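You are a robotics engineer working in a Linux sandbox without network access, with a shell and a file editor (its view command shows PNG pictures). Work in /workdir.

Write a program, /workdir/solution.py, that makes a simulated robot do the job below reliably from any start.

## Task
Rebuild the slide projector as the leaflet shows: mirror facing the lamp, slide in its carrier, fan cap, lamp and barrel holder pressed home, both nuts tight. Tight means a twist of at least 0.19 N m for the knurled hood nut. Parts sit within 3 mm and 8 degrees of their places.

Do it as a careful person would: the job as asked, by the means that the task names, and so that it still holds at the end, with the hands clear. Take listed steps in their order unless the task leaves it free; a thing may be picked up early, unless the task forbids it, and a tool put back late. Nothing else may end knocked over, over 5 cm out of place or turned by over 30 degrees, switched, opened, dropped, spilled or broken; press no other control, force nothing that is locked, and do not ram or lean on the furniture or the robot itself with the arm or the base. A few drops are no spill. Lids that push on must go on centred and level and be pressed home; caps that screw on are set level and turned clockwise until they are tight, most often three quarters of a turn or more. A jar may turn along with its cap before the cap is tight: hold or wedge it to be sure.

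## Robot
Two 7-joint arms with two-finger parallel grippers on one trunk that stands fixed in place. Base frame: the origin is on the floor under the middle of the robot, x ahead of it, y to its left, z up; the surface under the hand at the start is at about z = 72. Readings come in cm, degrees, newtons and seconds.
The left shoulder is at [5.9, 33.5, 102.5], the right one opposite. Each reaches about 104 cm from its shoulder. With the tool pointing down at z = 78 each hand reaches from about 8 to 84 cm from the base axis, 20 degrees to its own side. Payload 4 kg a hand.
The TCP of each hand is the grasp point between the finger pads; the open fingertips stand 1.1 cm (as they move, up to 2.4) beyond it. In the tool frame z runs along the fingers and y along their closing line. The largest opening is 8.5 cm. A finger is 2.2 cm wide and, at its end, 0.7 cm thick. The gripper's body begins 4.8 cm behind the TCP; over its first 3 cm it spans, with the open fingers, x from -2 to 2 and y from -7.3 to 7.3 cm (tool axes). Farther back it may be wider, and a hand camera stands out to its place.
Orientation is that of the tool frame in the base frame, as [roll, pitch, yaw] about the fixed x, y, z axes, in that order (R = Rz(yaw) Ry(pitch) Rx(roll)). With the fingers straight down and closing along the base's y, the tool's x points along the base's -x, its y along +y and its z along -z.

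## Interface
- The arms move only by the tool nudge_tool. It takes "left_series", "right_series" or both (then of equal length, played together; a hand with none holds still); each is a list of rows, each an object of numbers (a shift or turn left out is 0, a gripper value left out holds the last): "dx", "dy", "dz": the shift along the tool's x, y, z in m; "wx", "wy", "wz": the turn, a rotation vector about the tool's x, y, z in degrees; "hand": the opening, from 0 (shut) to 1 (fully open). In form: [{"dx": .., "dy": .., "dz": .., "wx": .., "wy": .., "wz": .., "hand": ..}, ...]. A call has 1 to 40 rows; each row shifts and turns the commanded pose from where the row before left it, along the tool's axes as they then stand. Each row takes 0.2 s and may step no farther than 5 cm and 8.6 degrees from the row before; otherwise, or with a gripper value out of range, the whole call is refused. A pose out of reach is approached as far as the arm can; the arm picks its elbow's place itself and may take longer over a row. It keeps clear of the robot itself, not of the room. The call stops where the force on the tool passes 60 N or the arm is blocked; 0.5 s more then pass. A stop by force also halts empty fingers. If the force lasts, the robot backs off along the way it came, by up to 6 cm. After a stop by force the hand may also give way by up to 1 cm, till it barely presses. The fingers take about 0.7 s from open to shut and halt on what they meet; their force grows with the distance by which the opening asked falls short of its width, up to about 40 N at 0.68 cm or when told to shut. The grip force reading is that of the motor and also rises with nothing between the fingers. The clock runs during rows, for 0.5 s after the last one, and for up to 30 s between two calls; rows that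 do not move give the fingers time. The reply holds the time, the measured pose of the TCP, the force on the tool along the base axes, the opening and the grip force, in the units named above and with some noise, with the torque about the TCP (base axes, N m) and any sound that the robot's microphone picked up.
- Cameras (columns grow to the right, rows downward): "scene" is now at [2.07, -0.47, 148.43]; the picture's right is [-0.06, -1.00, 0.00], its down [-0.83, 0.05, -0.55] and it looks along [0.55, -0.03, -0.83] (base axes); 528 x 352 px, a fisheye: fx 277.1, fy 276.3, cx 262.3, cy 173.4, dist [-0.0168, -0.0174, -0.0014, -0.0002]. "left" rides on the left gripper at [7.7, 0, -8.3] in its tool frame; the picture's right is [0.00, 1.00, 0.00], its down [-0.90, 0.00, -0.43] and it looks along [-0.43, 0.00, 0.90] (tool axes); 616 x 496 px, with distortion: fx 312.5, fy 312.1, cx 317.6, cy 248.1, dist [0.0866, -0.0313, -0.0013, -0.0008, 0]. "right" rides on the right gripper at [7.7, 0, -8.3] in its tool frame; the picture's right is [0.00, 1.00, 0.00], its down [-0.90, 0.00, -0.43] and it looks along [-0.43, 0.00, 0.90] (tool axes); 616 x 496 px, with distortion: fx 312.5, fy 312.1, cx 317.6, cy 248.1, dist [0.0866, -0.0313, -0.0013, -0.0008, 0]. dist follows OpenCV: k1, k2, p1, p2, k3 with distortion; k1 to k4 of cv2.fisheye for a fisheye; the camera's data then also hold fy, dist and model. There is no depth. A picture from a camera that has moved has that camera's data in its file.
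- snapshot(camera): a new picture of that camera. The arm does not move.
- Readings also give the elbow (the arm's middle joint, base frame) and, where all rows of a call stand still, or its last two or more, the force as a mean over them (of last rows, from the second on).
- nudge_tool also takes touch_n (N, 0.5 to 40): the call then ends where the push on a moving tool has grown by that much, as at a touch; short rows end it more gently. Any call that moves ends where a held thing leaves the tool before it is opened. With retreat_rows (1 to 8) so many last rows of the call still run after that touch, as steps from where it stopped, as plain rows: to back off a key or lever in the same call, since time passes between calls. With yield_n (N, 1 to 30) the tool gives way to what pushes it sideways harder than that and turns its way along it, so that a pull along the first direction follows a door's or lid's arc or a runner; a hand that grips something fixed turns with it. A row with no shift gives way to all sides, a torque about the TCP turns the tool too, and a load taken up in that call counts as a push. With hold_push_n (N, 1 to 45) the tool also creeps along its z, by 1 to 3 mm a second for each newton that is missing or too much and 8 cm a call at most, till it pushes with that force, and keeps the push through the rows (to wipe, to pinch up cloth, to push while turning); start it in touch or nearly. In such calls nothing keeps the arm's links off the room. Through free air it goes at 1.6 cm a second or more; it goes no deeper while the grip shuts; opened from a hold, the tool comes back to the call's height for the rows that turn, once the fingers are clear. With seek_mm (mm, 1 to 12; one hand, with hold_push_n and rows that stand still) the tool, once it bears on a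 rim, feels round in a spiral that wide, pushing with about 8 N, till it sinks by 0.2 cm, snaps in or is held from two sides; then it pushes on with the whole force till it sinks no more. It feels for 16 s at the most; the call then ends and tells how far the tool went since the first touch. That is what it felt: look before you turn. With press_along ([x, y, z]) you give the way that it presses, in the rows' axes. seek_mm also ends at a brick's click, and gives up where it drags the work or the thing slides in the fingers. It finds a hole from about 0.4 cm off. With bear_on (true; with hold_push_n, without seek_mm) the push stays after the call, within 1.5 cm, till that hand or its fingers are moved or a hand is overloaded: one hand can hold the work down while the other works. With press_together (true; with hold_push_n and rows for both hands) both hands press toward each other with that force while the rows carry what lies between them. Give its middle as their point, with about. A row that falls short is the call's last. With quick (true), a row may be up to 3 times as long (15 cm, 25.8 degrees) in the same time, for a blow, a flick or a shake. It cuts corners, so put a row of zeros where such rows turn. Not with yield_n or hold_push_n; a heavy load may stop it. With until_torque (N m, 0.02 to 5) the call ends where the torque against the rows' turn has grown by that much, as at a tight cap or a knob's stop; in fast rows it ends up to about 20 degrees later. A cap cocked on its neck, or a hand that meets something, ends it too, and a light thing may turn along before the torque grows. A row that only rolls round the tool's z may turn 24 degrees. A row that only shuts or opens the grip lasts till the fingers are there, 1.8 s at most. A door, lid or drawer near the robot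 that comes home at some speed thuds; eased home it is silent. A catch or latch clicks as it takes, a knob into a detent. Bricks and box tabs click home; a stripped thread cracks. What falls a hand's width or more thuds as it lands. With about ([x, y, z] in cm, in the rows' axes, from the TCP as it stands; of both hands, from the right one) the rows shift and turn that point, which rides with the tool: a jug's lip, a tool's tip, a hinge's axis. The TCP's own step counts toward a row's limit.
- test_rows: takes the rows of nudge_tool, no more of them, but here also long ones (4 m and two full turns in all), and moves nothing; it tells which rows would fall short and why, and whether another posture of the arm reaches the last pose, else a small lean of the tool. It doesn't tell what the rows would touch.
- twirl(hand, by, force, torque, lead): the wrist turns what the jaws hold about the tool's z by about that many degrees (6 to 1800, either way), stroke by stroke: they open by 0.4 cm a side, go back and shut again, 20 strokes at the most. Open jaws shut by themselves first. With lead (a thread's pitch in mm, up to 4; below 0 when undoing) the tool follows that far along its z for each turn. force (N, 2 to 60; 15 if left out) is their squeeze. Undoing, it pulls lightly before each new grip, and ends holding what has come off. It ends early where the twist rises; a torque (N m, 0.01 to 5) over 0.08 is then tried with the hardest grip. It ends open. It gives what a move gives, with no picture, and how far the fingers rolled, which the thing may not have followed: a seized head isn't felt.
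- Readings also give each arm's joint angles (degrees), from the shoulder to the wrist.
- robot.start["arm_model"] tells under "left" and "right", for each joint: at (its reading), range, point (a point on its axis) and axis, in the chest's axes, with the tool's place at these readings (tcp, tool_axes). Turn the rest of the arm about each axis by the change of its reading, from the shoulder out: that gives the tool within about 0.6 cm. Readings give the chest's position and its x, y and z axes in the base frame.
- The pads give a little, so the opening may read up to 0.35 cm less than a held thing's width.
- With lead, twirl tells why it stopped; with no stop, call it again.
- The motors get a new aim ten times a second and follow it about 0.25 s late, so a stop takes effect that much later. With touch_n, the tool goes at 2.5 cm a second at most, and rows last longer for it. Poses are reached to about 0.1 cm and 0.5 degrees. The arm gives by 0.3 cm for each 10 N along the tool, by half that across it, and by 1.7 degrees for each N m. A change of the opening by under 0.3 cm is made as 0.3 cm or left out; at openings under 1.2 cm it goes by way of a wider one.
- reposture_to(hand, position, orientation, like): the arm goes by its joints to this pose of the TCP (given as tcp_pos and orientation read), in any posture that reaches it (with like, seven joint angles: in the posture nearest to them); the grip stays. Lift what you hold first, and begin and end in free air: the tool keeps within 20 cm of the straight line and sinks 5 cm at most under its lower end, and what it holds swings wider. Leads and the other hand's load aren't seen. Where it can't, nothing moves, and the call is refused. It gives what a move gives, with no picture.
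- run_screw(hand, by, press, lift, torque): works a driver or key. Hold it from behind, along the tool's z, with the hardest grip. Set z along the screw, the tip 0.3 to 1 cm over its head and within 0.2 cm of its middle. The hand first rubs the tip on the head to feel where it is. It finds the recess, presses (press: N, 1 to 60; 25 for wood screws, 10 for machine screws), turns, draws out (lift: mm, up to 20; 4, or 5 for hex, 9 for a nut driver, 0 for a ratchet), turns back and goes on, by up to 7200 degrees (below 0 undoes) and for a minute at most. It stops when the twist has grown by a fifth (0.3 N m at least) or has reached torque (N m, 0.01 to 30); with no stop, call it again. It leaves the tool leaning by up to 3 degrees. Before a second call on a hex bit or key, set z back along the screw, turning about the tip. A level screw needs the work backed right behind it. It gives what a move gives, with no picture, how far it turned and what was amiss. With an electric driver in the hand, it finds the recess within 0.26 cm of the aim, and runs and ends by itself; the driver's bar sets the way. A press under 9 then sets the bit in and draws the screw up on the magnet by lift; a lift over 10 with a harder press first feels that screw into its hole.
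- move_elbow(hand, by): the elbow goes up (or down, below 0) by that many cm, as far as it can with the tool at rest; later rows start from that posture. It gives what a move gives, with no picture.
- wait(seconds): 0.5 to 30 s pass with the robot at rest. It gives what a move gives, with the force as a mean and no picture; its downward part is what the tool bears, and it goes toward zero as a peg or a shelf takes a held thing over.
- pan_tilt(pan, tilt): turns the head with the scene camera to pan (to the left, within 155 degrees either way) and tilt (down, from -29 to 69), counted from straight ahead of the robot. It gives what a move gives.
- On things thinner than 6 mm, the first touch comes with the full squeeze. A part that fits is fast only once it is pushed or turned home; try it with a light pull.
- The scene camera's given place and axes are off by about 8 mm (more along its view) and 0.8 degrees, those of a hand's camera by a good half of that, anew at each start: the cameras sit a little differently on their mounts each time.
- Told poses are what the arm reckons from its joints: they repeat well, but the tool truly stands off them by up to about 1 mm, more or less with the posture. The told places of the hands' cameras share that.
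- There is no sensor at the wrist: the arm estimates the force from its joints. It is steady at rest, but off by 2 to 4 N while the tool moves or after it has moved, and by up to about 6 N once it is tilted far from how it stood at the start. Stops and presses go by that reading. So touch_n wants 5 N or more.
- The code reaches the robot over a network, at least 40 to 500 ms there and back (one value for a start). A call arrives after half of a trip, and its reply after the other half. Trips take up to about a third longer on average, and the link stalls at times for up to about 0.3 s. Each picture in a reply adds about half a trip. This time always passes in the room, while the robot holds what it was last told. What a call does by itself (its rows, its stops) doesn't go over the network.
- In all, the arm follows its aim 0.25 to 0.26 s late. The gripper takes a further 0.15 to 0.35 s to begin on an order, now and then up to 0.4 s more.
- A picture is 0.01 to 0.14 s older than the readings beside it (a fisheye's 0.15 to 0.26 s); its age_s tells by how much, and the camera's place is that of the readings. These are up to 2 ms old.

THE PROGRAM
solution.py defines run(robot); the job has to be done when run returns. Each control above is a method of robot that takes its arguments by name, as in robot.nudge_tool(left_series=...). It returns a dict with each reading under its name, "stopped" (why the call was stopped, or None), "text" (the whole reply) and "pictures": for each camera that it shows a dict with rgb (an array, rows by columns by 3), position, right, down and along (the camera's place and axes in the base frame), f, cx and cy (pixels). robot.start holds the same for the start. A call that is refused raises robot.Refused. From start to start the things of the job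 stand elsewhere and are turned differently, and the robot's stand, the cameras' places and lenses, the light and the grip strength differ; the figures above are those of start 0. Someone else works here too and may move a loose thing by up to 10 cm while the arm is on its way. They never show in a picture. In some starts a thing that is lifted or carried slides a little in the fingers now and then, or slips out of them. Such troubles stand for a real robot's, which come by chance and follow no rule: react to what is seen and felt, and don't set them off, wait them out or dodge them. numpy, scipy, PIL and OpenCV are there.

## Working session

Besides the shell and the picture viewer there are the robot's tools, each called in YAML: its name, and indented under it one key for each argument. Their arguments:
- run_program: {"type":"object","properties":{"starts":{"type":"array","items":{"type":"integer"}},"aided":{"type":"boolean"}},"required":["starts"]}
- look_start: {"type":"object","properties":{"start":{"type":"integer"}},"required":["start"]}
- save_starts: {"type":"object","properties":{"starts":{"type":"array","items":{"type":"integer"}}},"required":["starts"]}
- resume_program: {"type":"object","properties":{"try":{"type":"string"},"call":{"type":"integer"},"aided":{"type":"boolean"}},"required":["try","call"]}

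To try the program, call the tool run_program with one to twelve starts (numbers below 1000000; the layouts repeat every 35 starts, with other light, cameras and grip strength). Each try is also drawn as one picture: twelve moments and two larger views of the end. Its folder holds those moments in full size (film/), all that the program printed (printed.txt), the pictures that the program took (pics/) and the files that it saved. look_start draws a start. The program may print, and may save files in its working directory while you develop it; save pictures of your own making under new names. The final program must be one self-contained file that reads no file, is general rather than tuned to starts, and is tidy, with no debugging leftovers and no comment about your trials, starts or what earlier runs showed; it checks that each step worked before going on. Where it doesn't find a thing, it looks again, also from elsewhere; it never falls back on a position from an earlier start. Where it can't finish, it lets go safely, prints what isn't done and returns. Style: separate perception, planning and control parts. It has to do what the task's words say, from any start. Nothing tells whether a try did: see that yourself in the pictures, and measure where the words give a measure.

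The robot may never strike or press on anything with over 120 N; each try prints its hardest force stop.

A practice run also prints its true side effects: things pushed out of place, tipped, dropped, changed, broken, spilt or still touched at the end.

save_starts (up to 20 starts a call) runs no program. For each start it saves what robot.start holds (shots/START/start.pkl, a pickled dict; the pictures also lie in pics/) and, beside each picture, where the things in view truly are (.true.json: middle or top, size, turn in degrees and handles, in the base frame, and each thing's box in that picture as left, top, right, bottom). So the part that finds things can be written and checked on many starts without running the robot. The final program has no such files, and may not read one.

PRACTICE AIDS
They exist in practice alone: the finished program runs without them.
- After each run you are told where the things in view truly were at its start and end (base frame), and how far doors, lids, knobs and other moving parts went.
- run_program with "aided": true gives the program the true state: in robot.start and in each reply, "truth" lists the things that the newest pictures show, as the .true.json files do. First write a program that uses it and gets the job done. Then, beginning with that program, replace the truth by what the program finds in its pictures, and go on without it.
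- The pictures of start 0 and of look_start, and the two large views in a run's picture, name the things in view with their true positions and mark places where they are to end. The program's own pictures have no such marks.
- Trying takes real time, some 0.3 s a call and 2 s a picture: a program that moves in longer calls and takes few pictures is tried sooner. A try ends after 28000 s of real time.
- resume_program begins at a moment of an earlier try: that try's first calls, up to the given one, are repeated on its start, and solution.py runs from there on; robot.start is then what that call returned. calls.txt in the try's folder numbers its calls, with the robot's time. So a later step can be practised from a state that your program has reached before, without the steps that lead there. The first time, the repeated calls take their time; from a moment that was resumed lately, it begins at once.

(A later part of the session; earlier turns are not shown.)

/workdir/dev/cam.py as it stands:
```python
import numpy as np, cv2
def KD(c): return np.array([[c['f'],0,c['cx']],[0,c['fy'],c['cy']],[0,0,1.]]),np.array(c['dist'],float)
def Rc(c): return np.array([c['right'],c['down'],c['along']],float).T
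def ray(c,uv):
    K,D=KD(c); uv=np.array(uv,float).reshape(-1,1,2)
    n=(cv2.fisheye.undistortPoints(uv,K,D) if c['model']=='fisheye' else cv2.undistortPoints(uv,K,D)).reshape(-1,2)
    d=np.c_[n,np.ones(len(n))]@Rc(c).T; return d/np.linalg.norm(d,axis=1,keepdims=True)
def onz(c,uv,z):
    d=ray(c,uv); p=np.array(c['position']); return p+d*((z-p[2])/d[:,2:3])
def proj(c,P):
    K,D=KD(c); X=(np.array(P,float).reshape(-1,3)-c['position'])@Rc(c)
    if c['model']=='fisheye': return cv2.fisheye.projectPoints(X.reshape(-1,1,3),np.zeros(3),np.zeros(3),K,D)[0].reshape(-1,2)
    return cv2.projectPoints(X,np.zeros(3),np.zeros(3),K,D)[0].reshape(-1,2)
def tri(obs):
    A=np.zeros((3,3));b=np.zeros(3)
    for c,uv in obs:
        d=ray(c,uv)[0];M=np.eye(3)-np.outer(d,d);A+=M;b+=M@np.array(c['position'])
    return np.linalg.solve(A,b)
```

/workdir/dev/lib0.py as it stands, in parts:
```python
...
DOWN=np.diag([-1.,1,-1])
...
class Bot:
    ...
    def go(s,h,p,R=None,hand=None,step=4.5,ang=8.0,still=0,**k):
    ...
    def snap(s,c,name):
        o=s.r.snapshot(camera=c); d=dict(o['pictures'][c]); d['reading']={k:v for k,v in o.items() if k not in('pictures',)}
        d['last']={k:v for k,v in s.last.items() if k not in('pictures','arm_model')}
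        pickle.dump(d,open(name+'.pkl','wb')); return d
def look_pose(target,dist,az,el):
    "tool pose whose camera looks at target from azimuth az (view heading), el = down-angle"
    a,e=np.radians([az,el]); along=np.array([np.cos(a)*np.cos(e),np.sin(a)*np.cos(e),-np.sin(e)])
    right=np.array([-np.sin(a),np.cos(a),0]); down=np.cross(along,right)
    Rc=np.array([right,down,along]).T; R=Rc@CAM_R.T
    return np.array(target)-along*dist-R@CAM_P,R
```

View /workdir/dev/m.png

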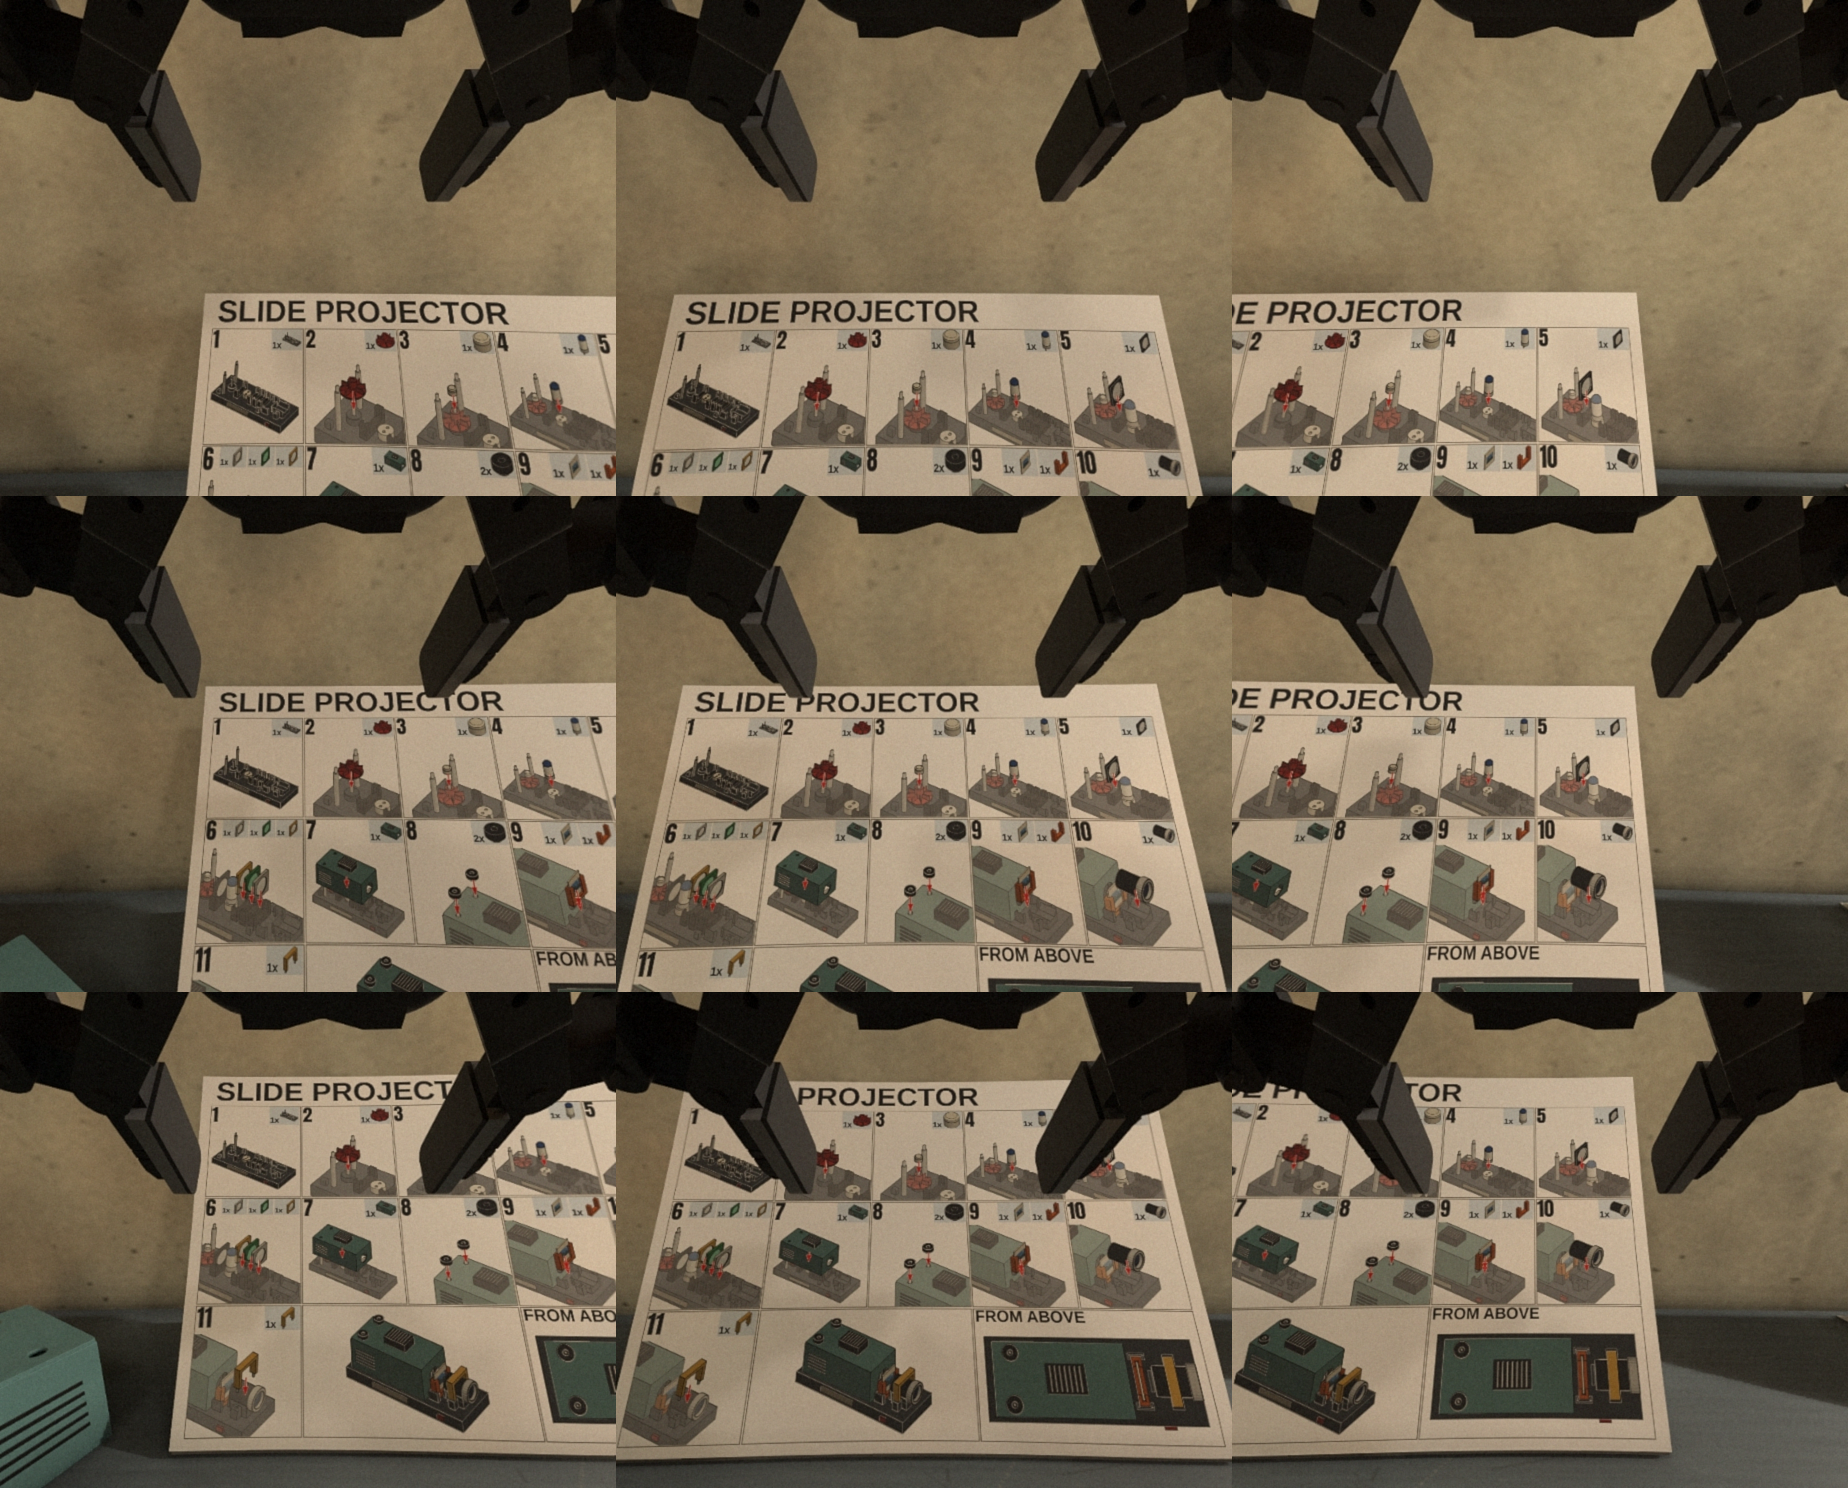

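```bash
cd /workdir; cat > dev/e1.py <<'E'
def run(robot):
    b=Bot(robot)
    b.go('left',[45,40,104])
    b.go('right',[65,-6,105])
    i=0
    for z,x in ((92.5,92.5),(85,88.5),(78,84)):
        for y in ((-20,-13,-6,1,8) if i%2==0 else (8,1,-6,-13,-20)):
            p,R=look_pose([x,y,z+1],16.5,0,28)
            o=b.go('right',p,R)
            b.snap('right',f'leaf_{i}_{y}')
        i+=1
    b.go('right',[60,-6,100],DOWN)
    for k,(t,d,az,el) in enumerate([([54.3,-12,75],17,0,70),([54.3,-4,75],17,0,70),([54.3,4,77],21,0,70),([54.3,-3,76],25,0,85),
        ([54.3,-12,77],17,0,30),([54.3,-4,77],17,0,30),([54.3,5,80],19,0,30),
        ([54.3,-10,76],19,60,40),([54.3,-6,76],19,90,45),([54.3,-1,76],19,70,55),([54.3,-10,76],19,-60,45),([54.3,0,78],21,-45,45)]):
        p,R=look_pose(t,d,az,el); print(p)
        b.go('right',p,R); b.snap('right',f'base_{k}')
    b.go('right',[55,-20,100],DOWN)
    for k,(t,d,az,el) in enumerate([([62,-28,74],18,0,70),([64,-28,76],18,0,35),([43,-23,74],15,0,60),([43,-23,75],15,40,40),([37,-10,74],15,0,70),([37,-10,75],16,40,45),
        ([68,-8,76],17,0,60),([68,-8,76],17,50,60),([57,-40,74],16,0,60)]):
        p,R=look_pose(t,d,az,el); print(p)
        b.go('right',p,R); b.snap('right',f'part_{k}')
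    b.go('right',[50,-30,104],DOWN)
    for k,(t,d,az,el) in enumerate([([43,26,77],18,0,70),([43,26,77],19,-50,45),([43,26,77],19,50,45),([75,29,80],24,0,70),([75,29,79],26,-30,35),([75,29,79],26,40,35)]):
        p,R=look_pose(t,d,az,el); print(p)
        b.go('left',p,R); b.snap('left',f'left_{k}')
E
cat dev/lib0.py dev/e1.py > solution.py; cd dev; python3 -c "
from cam import *; import pickle
L=lambda n: pickle.load(open(f'../runs/004_start0/leaf_{n}.pkl','rb'))
f=lambda u,v,i,j:(615-(u-616*j),495-(v-496*i))
print(tri([(L('104_6'),f(205,294,0,0)),(L('104_-6'),f(674,295,0,1)),(L('86_6'),f(203,1077,2,0))]))
print(tri([(L('104_-18'),f(1637,293,0,2)),(L('104_-6'),f(1159,295,0,1)),(L('86_-18'),f(1634,1078,2,2))]))
print(tri([(L('86_6'),f(300,1438,2,0)),(L('86_-6'),f(739,1444,2,1))]))
"
```

```text
[93.78728956 14.5445736  98.07382578]
[ 94.09288107 -27.63155895  97.99371743]
[79.38200305  5.80390702 72.54524952]
```

run_program:
  starts: [0]
  aided: true

```text
start 0: the program ran to its end; ended at 103 s after 89 calls; force stops 0; side effects: none; picture: runs/005_start0/film.png
truly, at the start (base frame, cm): lamp mirror middle [43.8, 28.8, 75.7], turned -107.0 degrees; brass-framed lens middle [41.1, 19.9, 75.7], turned -107.0 degrees; green heat filter middle [44.7, 31.7, 75.7], turned -107.0 degrees; steel-framed lens middle [42.0, 22.8, 75.7], turned -107.0 degrees; fan wheel middle [36.1, -10.6, 73.2], turned -65.0 degrees; slide carrier middle [68.8, -4.4, 74.3], turned -172.0 degrees; colour slide middle [42.9, 25.8, 75.7], turned -107.0 degrees; lens barrel middle [67.8, -11.8, 74.2], turned -144.0 degrees; lamp hood middle [75.1, 28.9, 76.9], turned 149.0 degrees; fan cap middle [45.2, -20.4, 72.6], turned -110.0 degrees; projector lamp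 middle [43.0, -25.0, 73.2], turned 151.0 degrees; barrel holder middle [56.6, -40.2, 73.3], turned -90.0 degrees; knurled hood nut middle [65.5, -30.9, 73.7], turned 98.0 degrees; knurled hood nut middle [59.4, -25.4, 73.7], turned -86.0 degrees; projector base middle [54.3, -3.3, 77.9], turned -90.0 degrees; lens rack middle [42.9, 25.8, 73.3], turned -107.0 degrees
truly, at the end (base frame, cm): lamp mirror middle [43.8, 28.8, 75.7], turned -107.0 degrees; brass-framed lens middle [41.1, 19.9, 75.7], turned -107.0 degrees; green heat filter middle [44.7, 31.7, 75.7], turned -107.0 degrees; steel-framed lens middle [42.0, 22.8, 75.7], turned -107.0 degrees; fan wheel middle [36.1, -10.6, 73.2], turned -65.0 degrees; slide carrier middle [68.8, -4.4, 74.3], turned -172.0 degrees; colour slide middle [42.9, 25.8, 75.7], turned -107.0 degrees; lens barrel middle [67.8, -11.8, 74.2], turned -144.0 degrees; lamp hood middle [75.1, 28.9, 76.9], turned 149.0 degrees; fan cap middle [45.2, -20.4, 72.6], turned -110.0 degrees; projector lamp middle [43.0, -25.0, 73.2], turned 151.0 degrees; barrel holder middle [56.6, -40.2, 73.3], turned -90.0 degrees; knurled hood nut middle [65.5, -30.9, 73.7], turned 98.0 degrees; knurled hood nut middle [59.4, -25.4, 73.7], turned -86.0 degrees; lock cover screw middle [60.2, 41.0, 73.8], turned -90.0 degrees; post cap middle [54.5, 41.5, 73.6], turned -90.0 degrees
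] [-0.02  0.3   0.08] F [0.8, -1.9, 0.5] gap 8.51 None t 68.5 q [-45.3, 80.6, -94.6, 138.2, 100.4, 71.8, 123.2] []
[ 38.74557285 -10.          79.10112666]
go right [ 38.75 -10.    79.1 ] err [-0.03  0.08  0.11] [ 0.1   0.24 -0.01] F [0.7, -0.9, 0.3] gap 8.51 None t 70.8 q [-9.7, 76.2, -87.2, 108.1, 72.0, 82.4, 83.5] []
[ 36.01876617 -10.82335294  81.06800856]
go right [ 36.02 -10.82  81.07] err [ 0.07 -0.04  0.02] [-0.1  -0.03 -0.03] F [1.1, -0.9, -0.1] gap 8.51 None t 72.8 q [-13.9, 72.5, -92.1, 136.4, 96.1, 76.8, 94.2] []
[67.83325233 -8.         83.05879543]
go right [67.83 -8.   83.06] err [-0.05  0.02 -0.06] [0.4  0.34 0.03] F [-0.4, -0.4, -0.6] gap 8.51 None t 75.2 q [0.8, 78.1, -84.4, 53.2, 80.3, 89.9, 126.4] []
[67.89281666 -8.12773612 83.05879543]
go right [67.89 -8.13 83.06] err [-0.05 -0.23  0.04] [ 0.23 -0.59 -1.03] F [-0.1, -0.5, -0.2] gap 8.51 None t 78.1 q [-0.2, 87.8, -108.0, 54.7, 99.5, 100.8, 175.6] []
[ 57.33325233 -40.          80.19277003]
go right [ 57.33 -40.    80.19] err [0.63 0.06 0.24] [-0.4   0.14  1.07] F [-0.4, -1.1, 0.2] gap 8.51 None t 81.2 q [-44.1, 86.4, -99.1, 92.3, 89.5, 96.3, 132.8] []
go right [ 50 -30 104] err [ 0.06 -0.15 -0.02] [-0.1  0.1 -0.1] F [1.0, -0.5, 0.2] gap 8.51 None t 84.1 q [-38.0, 53.0, -98.9, 83.1, 53.6, 101.4, 128.2] []
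[43.71951242 26.         84.92020452]
go left [43.72 26.   84.92] err [-0.03  0.11  0.06] [-0.    0.04  0.  ] F [-2.3, 0.9, -0.1] gap 8.51 None t 86.7 q [-18.4, 36.0, -41.1, 108.4, 27.1, 51.9, 143.6] []
[40.81308862 28.60625949 85.1893289 ]
go left [40.81 28.61 85.19] err [-0.02 -0.02 -0.1 ] [-0.1   0.04  0.17] F [-4.0, 1.7, 0.0] gap 8.51 None t 89.7 q [-55.9, 40.4, -70.5, 131.9, 57.7, 28.4, 174.7] []
[40.81308862 23.39374051 85.1893289 ]
go left [40.81 23.39 85.19] err [-0.02 -0.08  0.02] [-0.   -0.24  0.13] F [-2.6, 0.5, 0.4] gap 8.51 None t 93.1 q [28.0, 23.5, -5.1, 125.0, 39.4, 35.4, 64.0] []
[73.66739156 29.         93.55836024]
go left [73.67 29.   93.56] err [-0.4  -0.19 -0.22] [ 0.   -0.36  0.3 ] F [-2.1, 0.2, -0.6] gap 8.51 None t 96.8 q [2.4, 72.4, -45.3, 3.8, 44.0, 110.1, 174.3] []
[65.90095777 34.25333448 90.48915859]
go left [65.9  34.25 90.49] err [-0.03 -0.04  0.04] [ 0.3  -0.01 -0.25] F [-3.4, 1.3, 0.3] gap 8.51 None t 99.5 q [-48.1, 55.6, -71.1, 94.5, 58.9, 42.6, 173.4] []
[66.95142462 22.24644337 90.48915859]
go left [66.95 22.25 90.49] err [0.04 0.03 0.02] [-0.23 -0.    0.2 ] F [-4.1, 2.4, -1.8] gap 8.51 None t 102.3 q [15.5, 40.9, -12.0, 82.7, 45.0, 52.0, 89.0] []
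```

```bash
cd /workdir; cat > dev/mont.py <<'E'
import sys,cv2,pickle,numpy as np
# usage: mont.py cols scale flags files...   flags: r=rotate180, g=gamma, c=crop rows0:360, -=none
cols=int(sys.argv[1]);sc=float(sys.argv[2]);fl=sys.argv[3]
ims=[]
for f in sys.argv[4:]:
    im=pickle.load(open(f,'rb'))['rgb'][...,::-1] if f.endswith('pkl') else cv2.imread(f)
    if 'c' in fl: im=im[:380]
    if 'm' in fl: im=im[120:460,128:508]
    if 'r' in fl: im=im[::-1,::-1]
    if 'g' in fl: im=(255*(im/255.)**.6).astype(np.uint8)
    im=cv2.resize(np.ascontiguousarray(im),None,fx=sc,fy=sc,interpolation=cv2.INTER_CUBIC if sc>1 else cv2.INTER_AREA)
    cv2.putText(im,f.split('/')[-1][:-4],(3,14),0,.5,(0,255,255),1); ims.append(im)
H=max(i.shape[0] for i in ims);W=max(i.shape[1] for i in ims)
ims=[cv2.copyMakeBorder(i,0,H-i.shape[0],0,W-i.shape[1],0) for i in ims]
while len(ims)%cols: ims.append(np.zeros_like(ims[0]))
cv2.imwrite('/workdir/dev/m.png',np.vstack([np.hstack(ims[i:i+cols]) for i in range(0,len(ims),cols)]))
E
r=runs/005_start0; python3 dev/mont.py 2 1.5 rgc $r/leaf_0_8.pkl $r/leaf_0_-13.pkl $r/leaf_1_8.pkl $r/leaf_1_-13.pkl $r/leaf_2_8.pkl $r/leaf_2_-20.pkl
```

```text
(no output)
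```

View /workdir/dev/m.png

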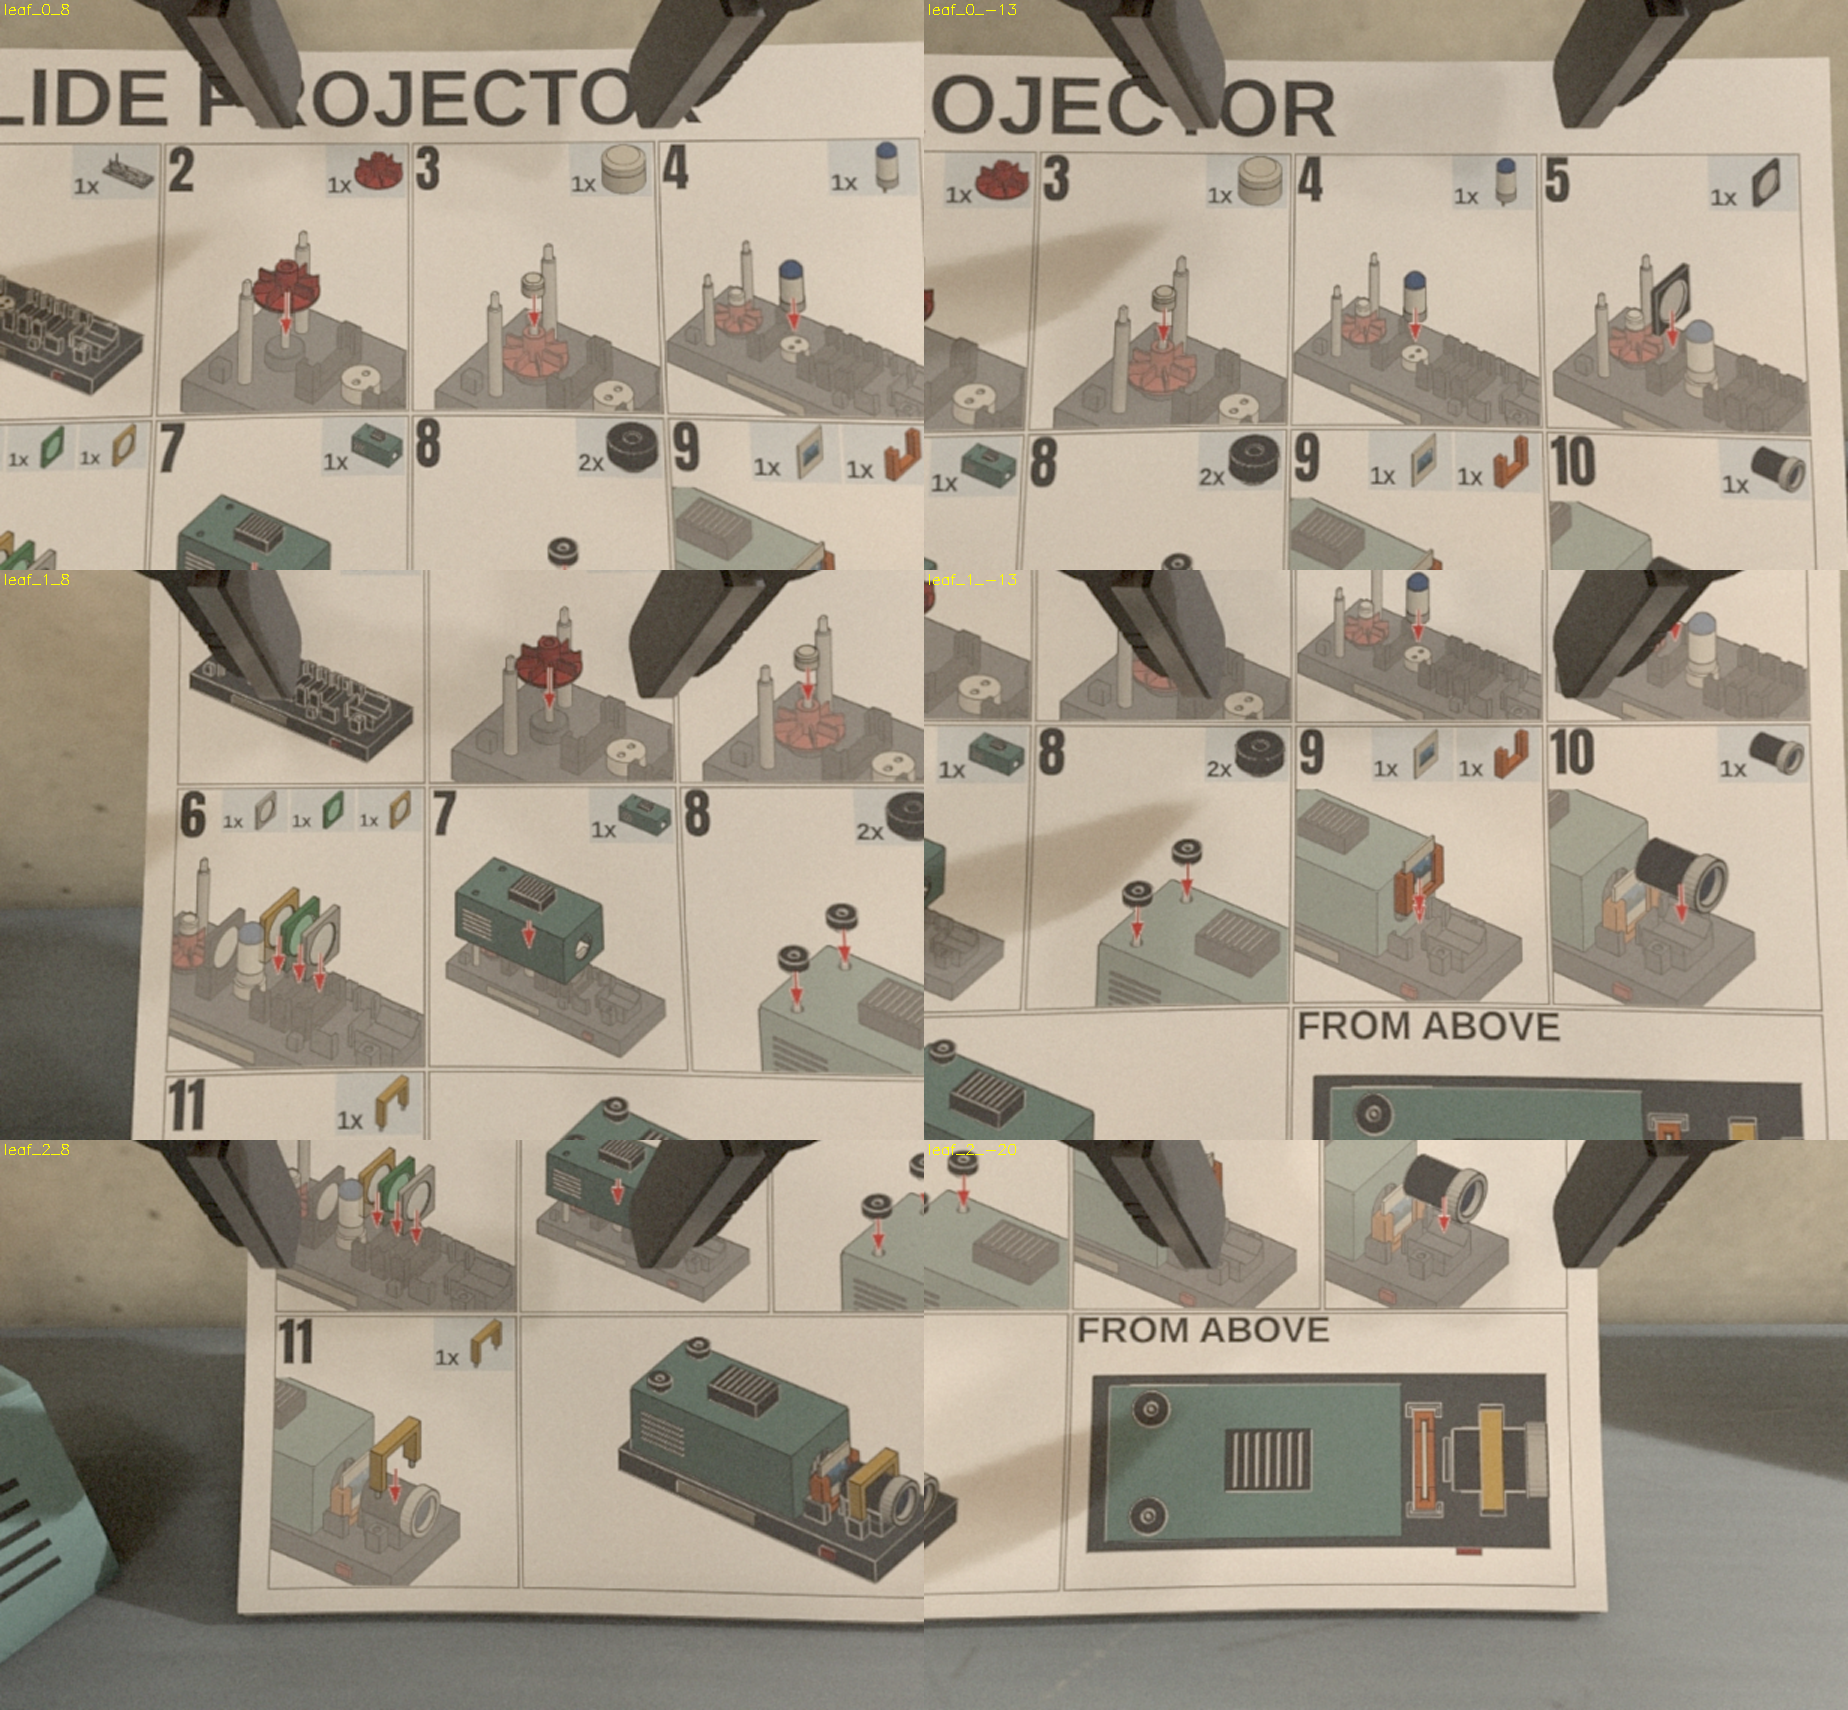

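```bash
cd /workdir; r=runs/005_start0; python3 dev/mont.py 2 1.5 rgc $r/base_{0,1,2,3}.pkl; cp dev/m.png dev/m1.png;  python3 dev/mont.py 2 1.5 rgc $r/base_{4,5,6,8,9,10}.pkl
```

```text
(no output)
```

View /workdir/dev/m1.png

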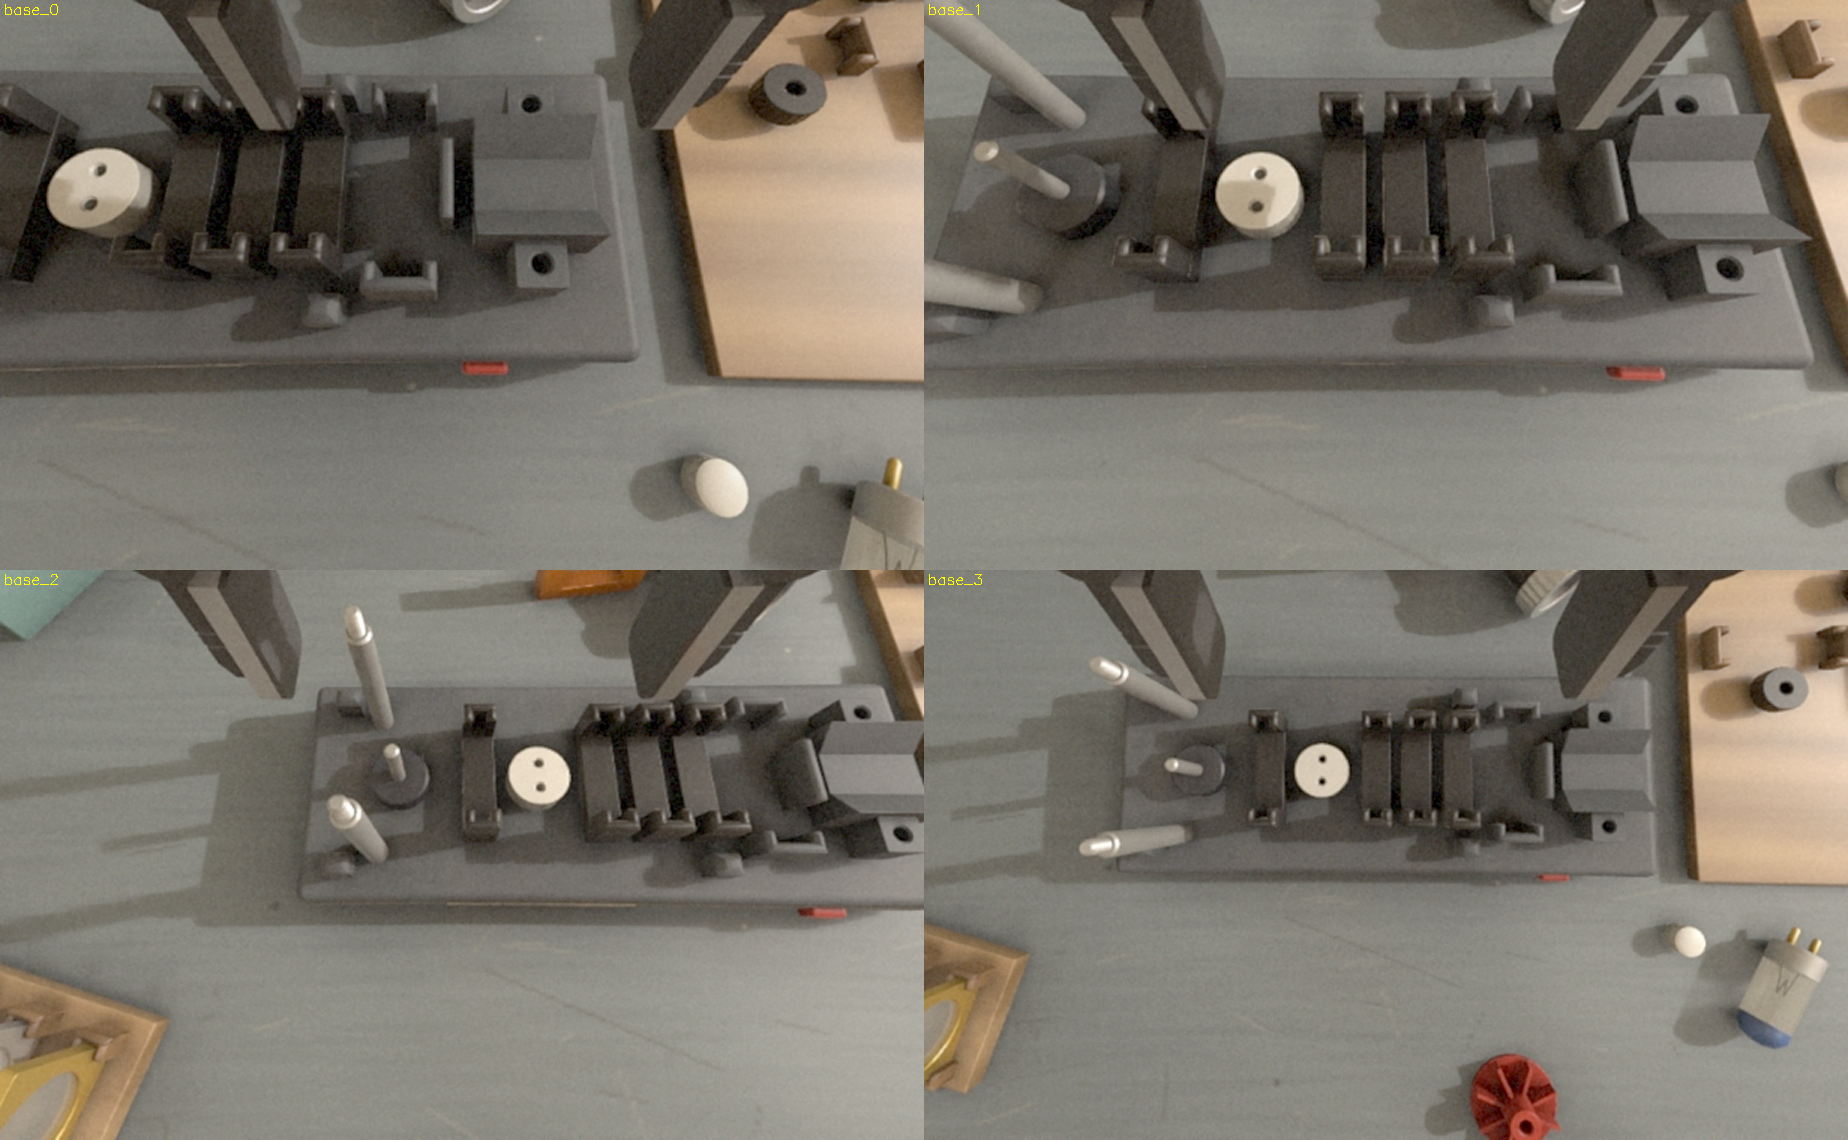

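View /workdir/dev/m.png

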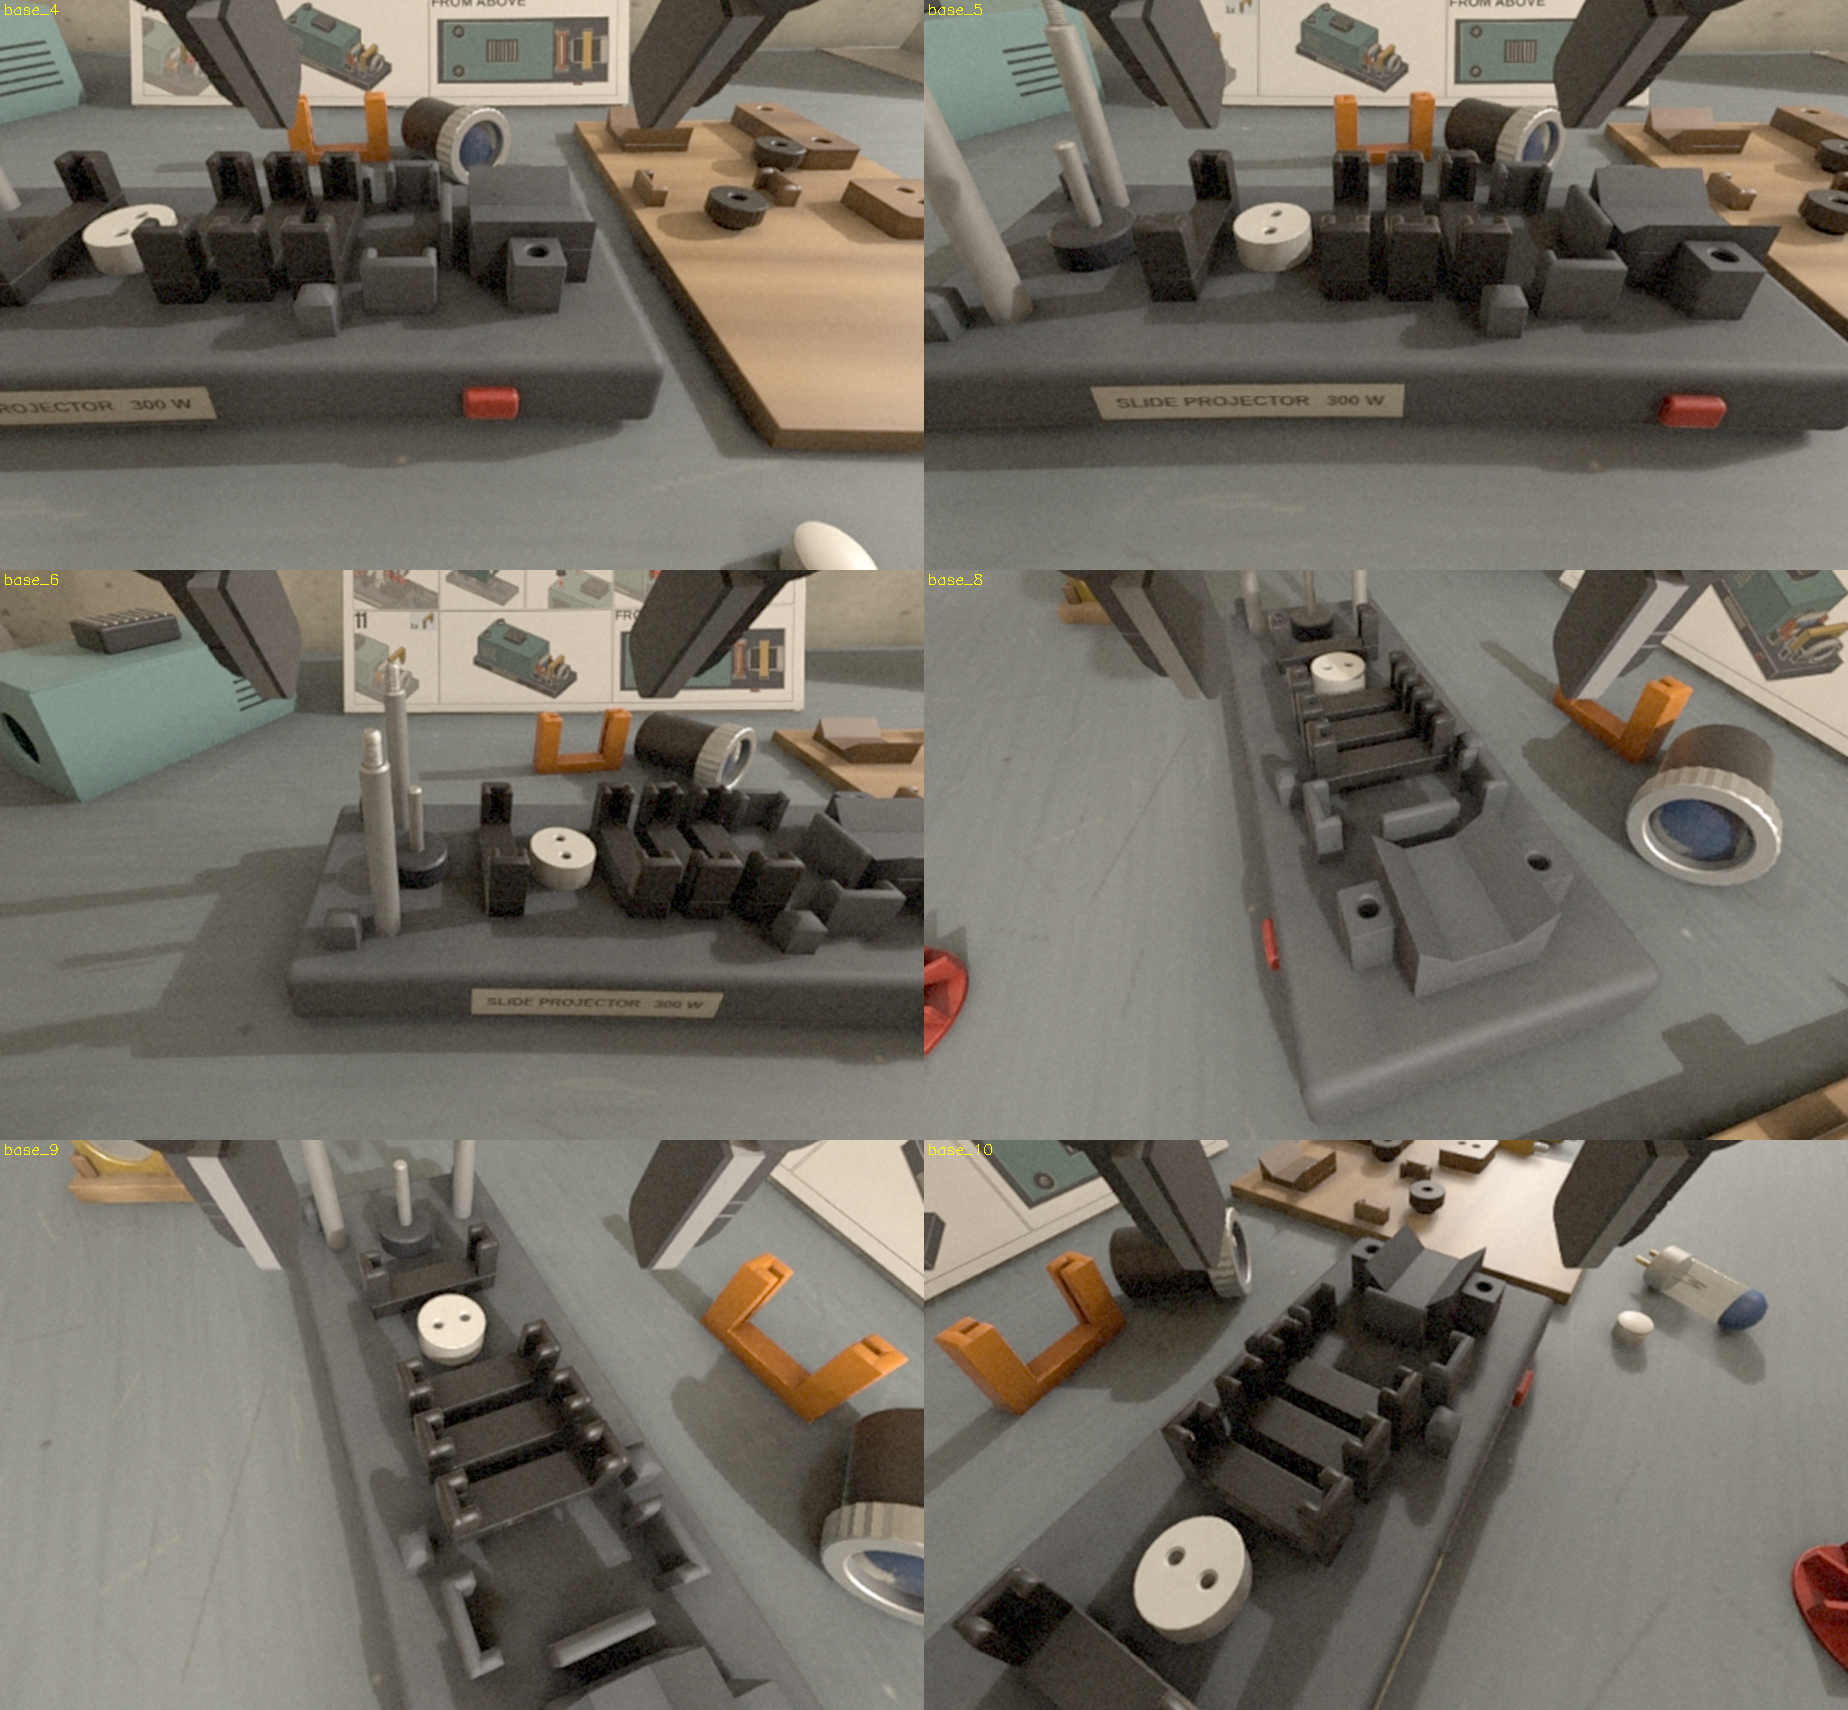

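```bash
cd /workdir; r=runs/005_start0; python3 dev/mont.py 2 1.5 rgc $r/part_{0,1,2,5,7,8}.pkl; cp dev/m.png dev/m1.png;  python3 dev/mont.py 2 1.5 rgc $r/left_{0,1,2,3,4,5}.pkl
```

```text
(no output)
```

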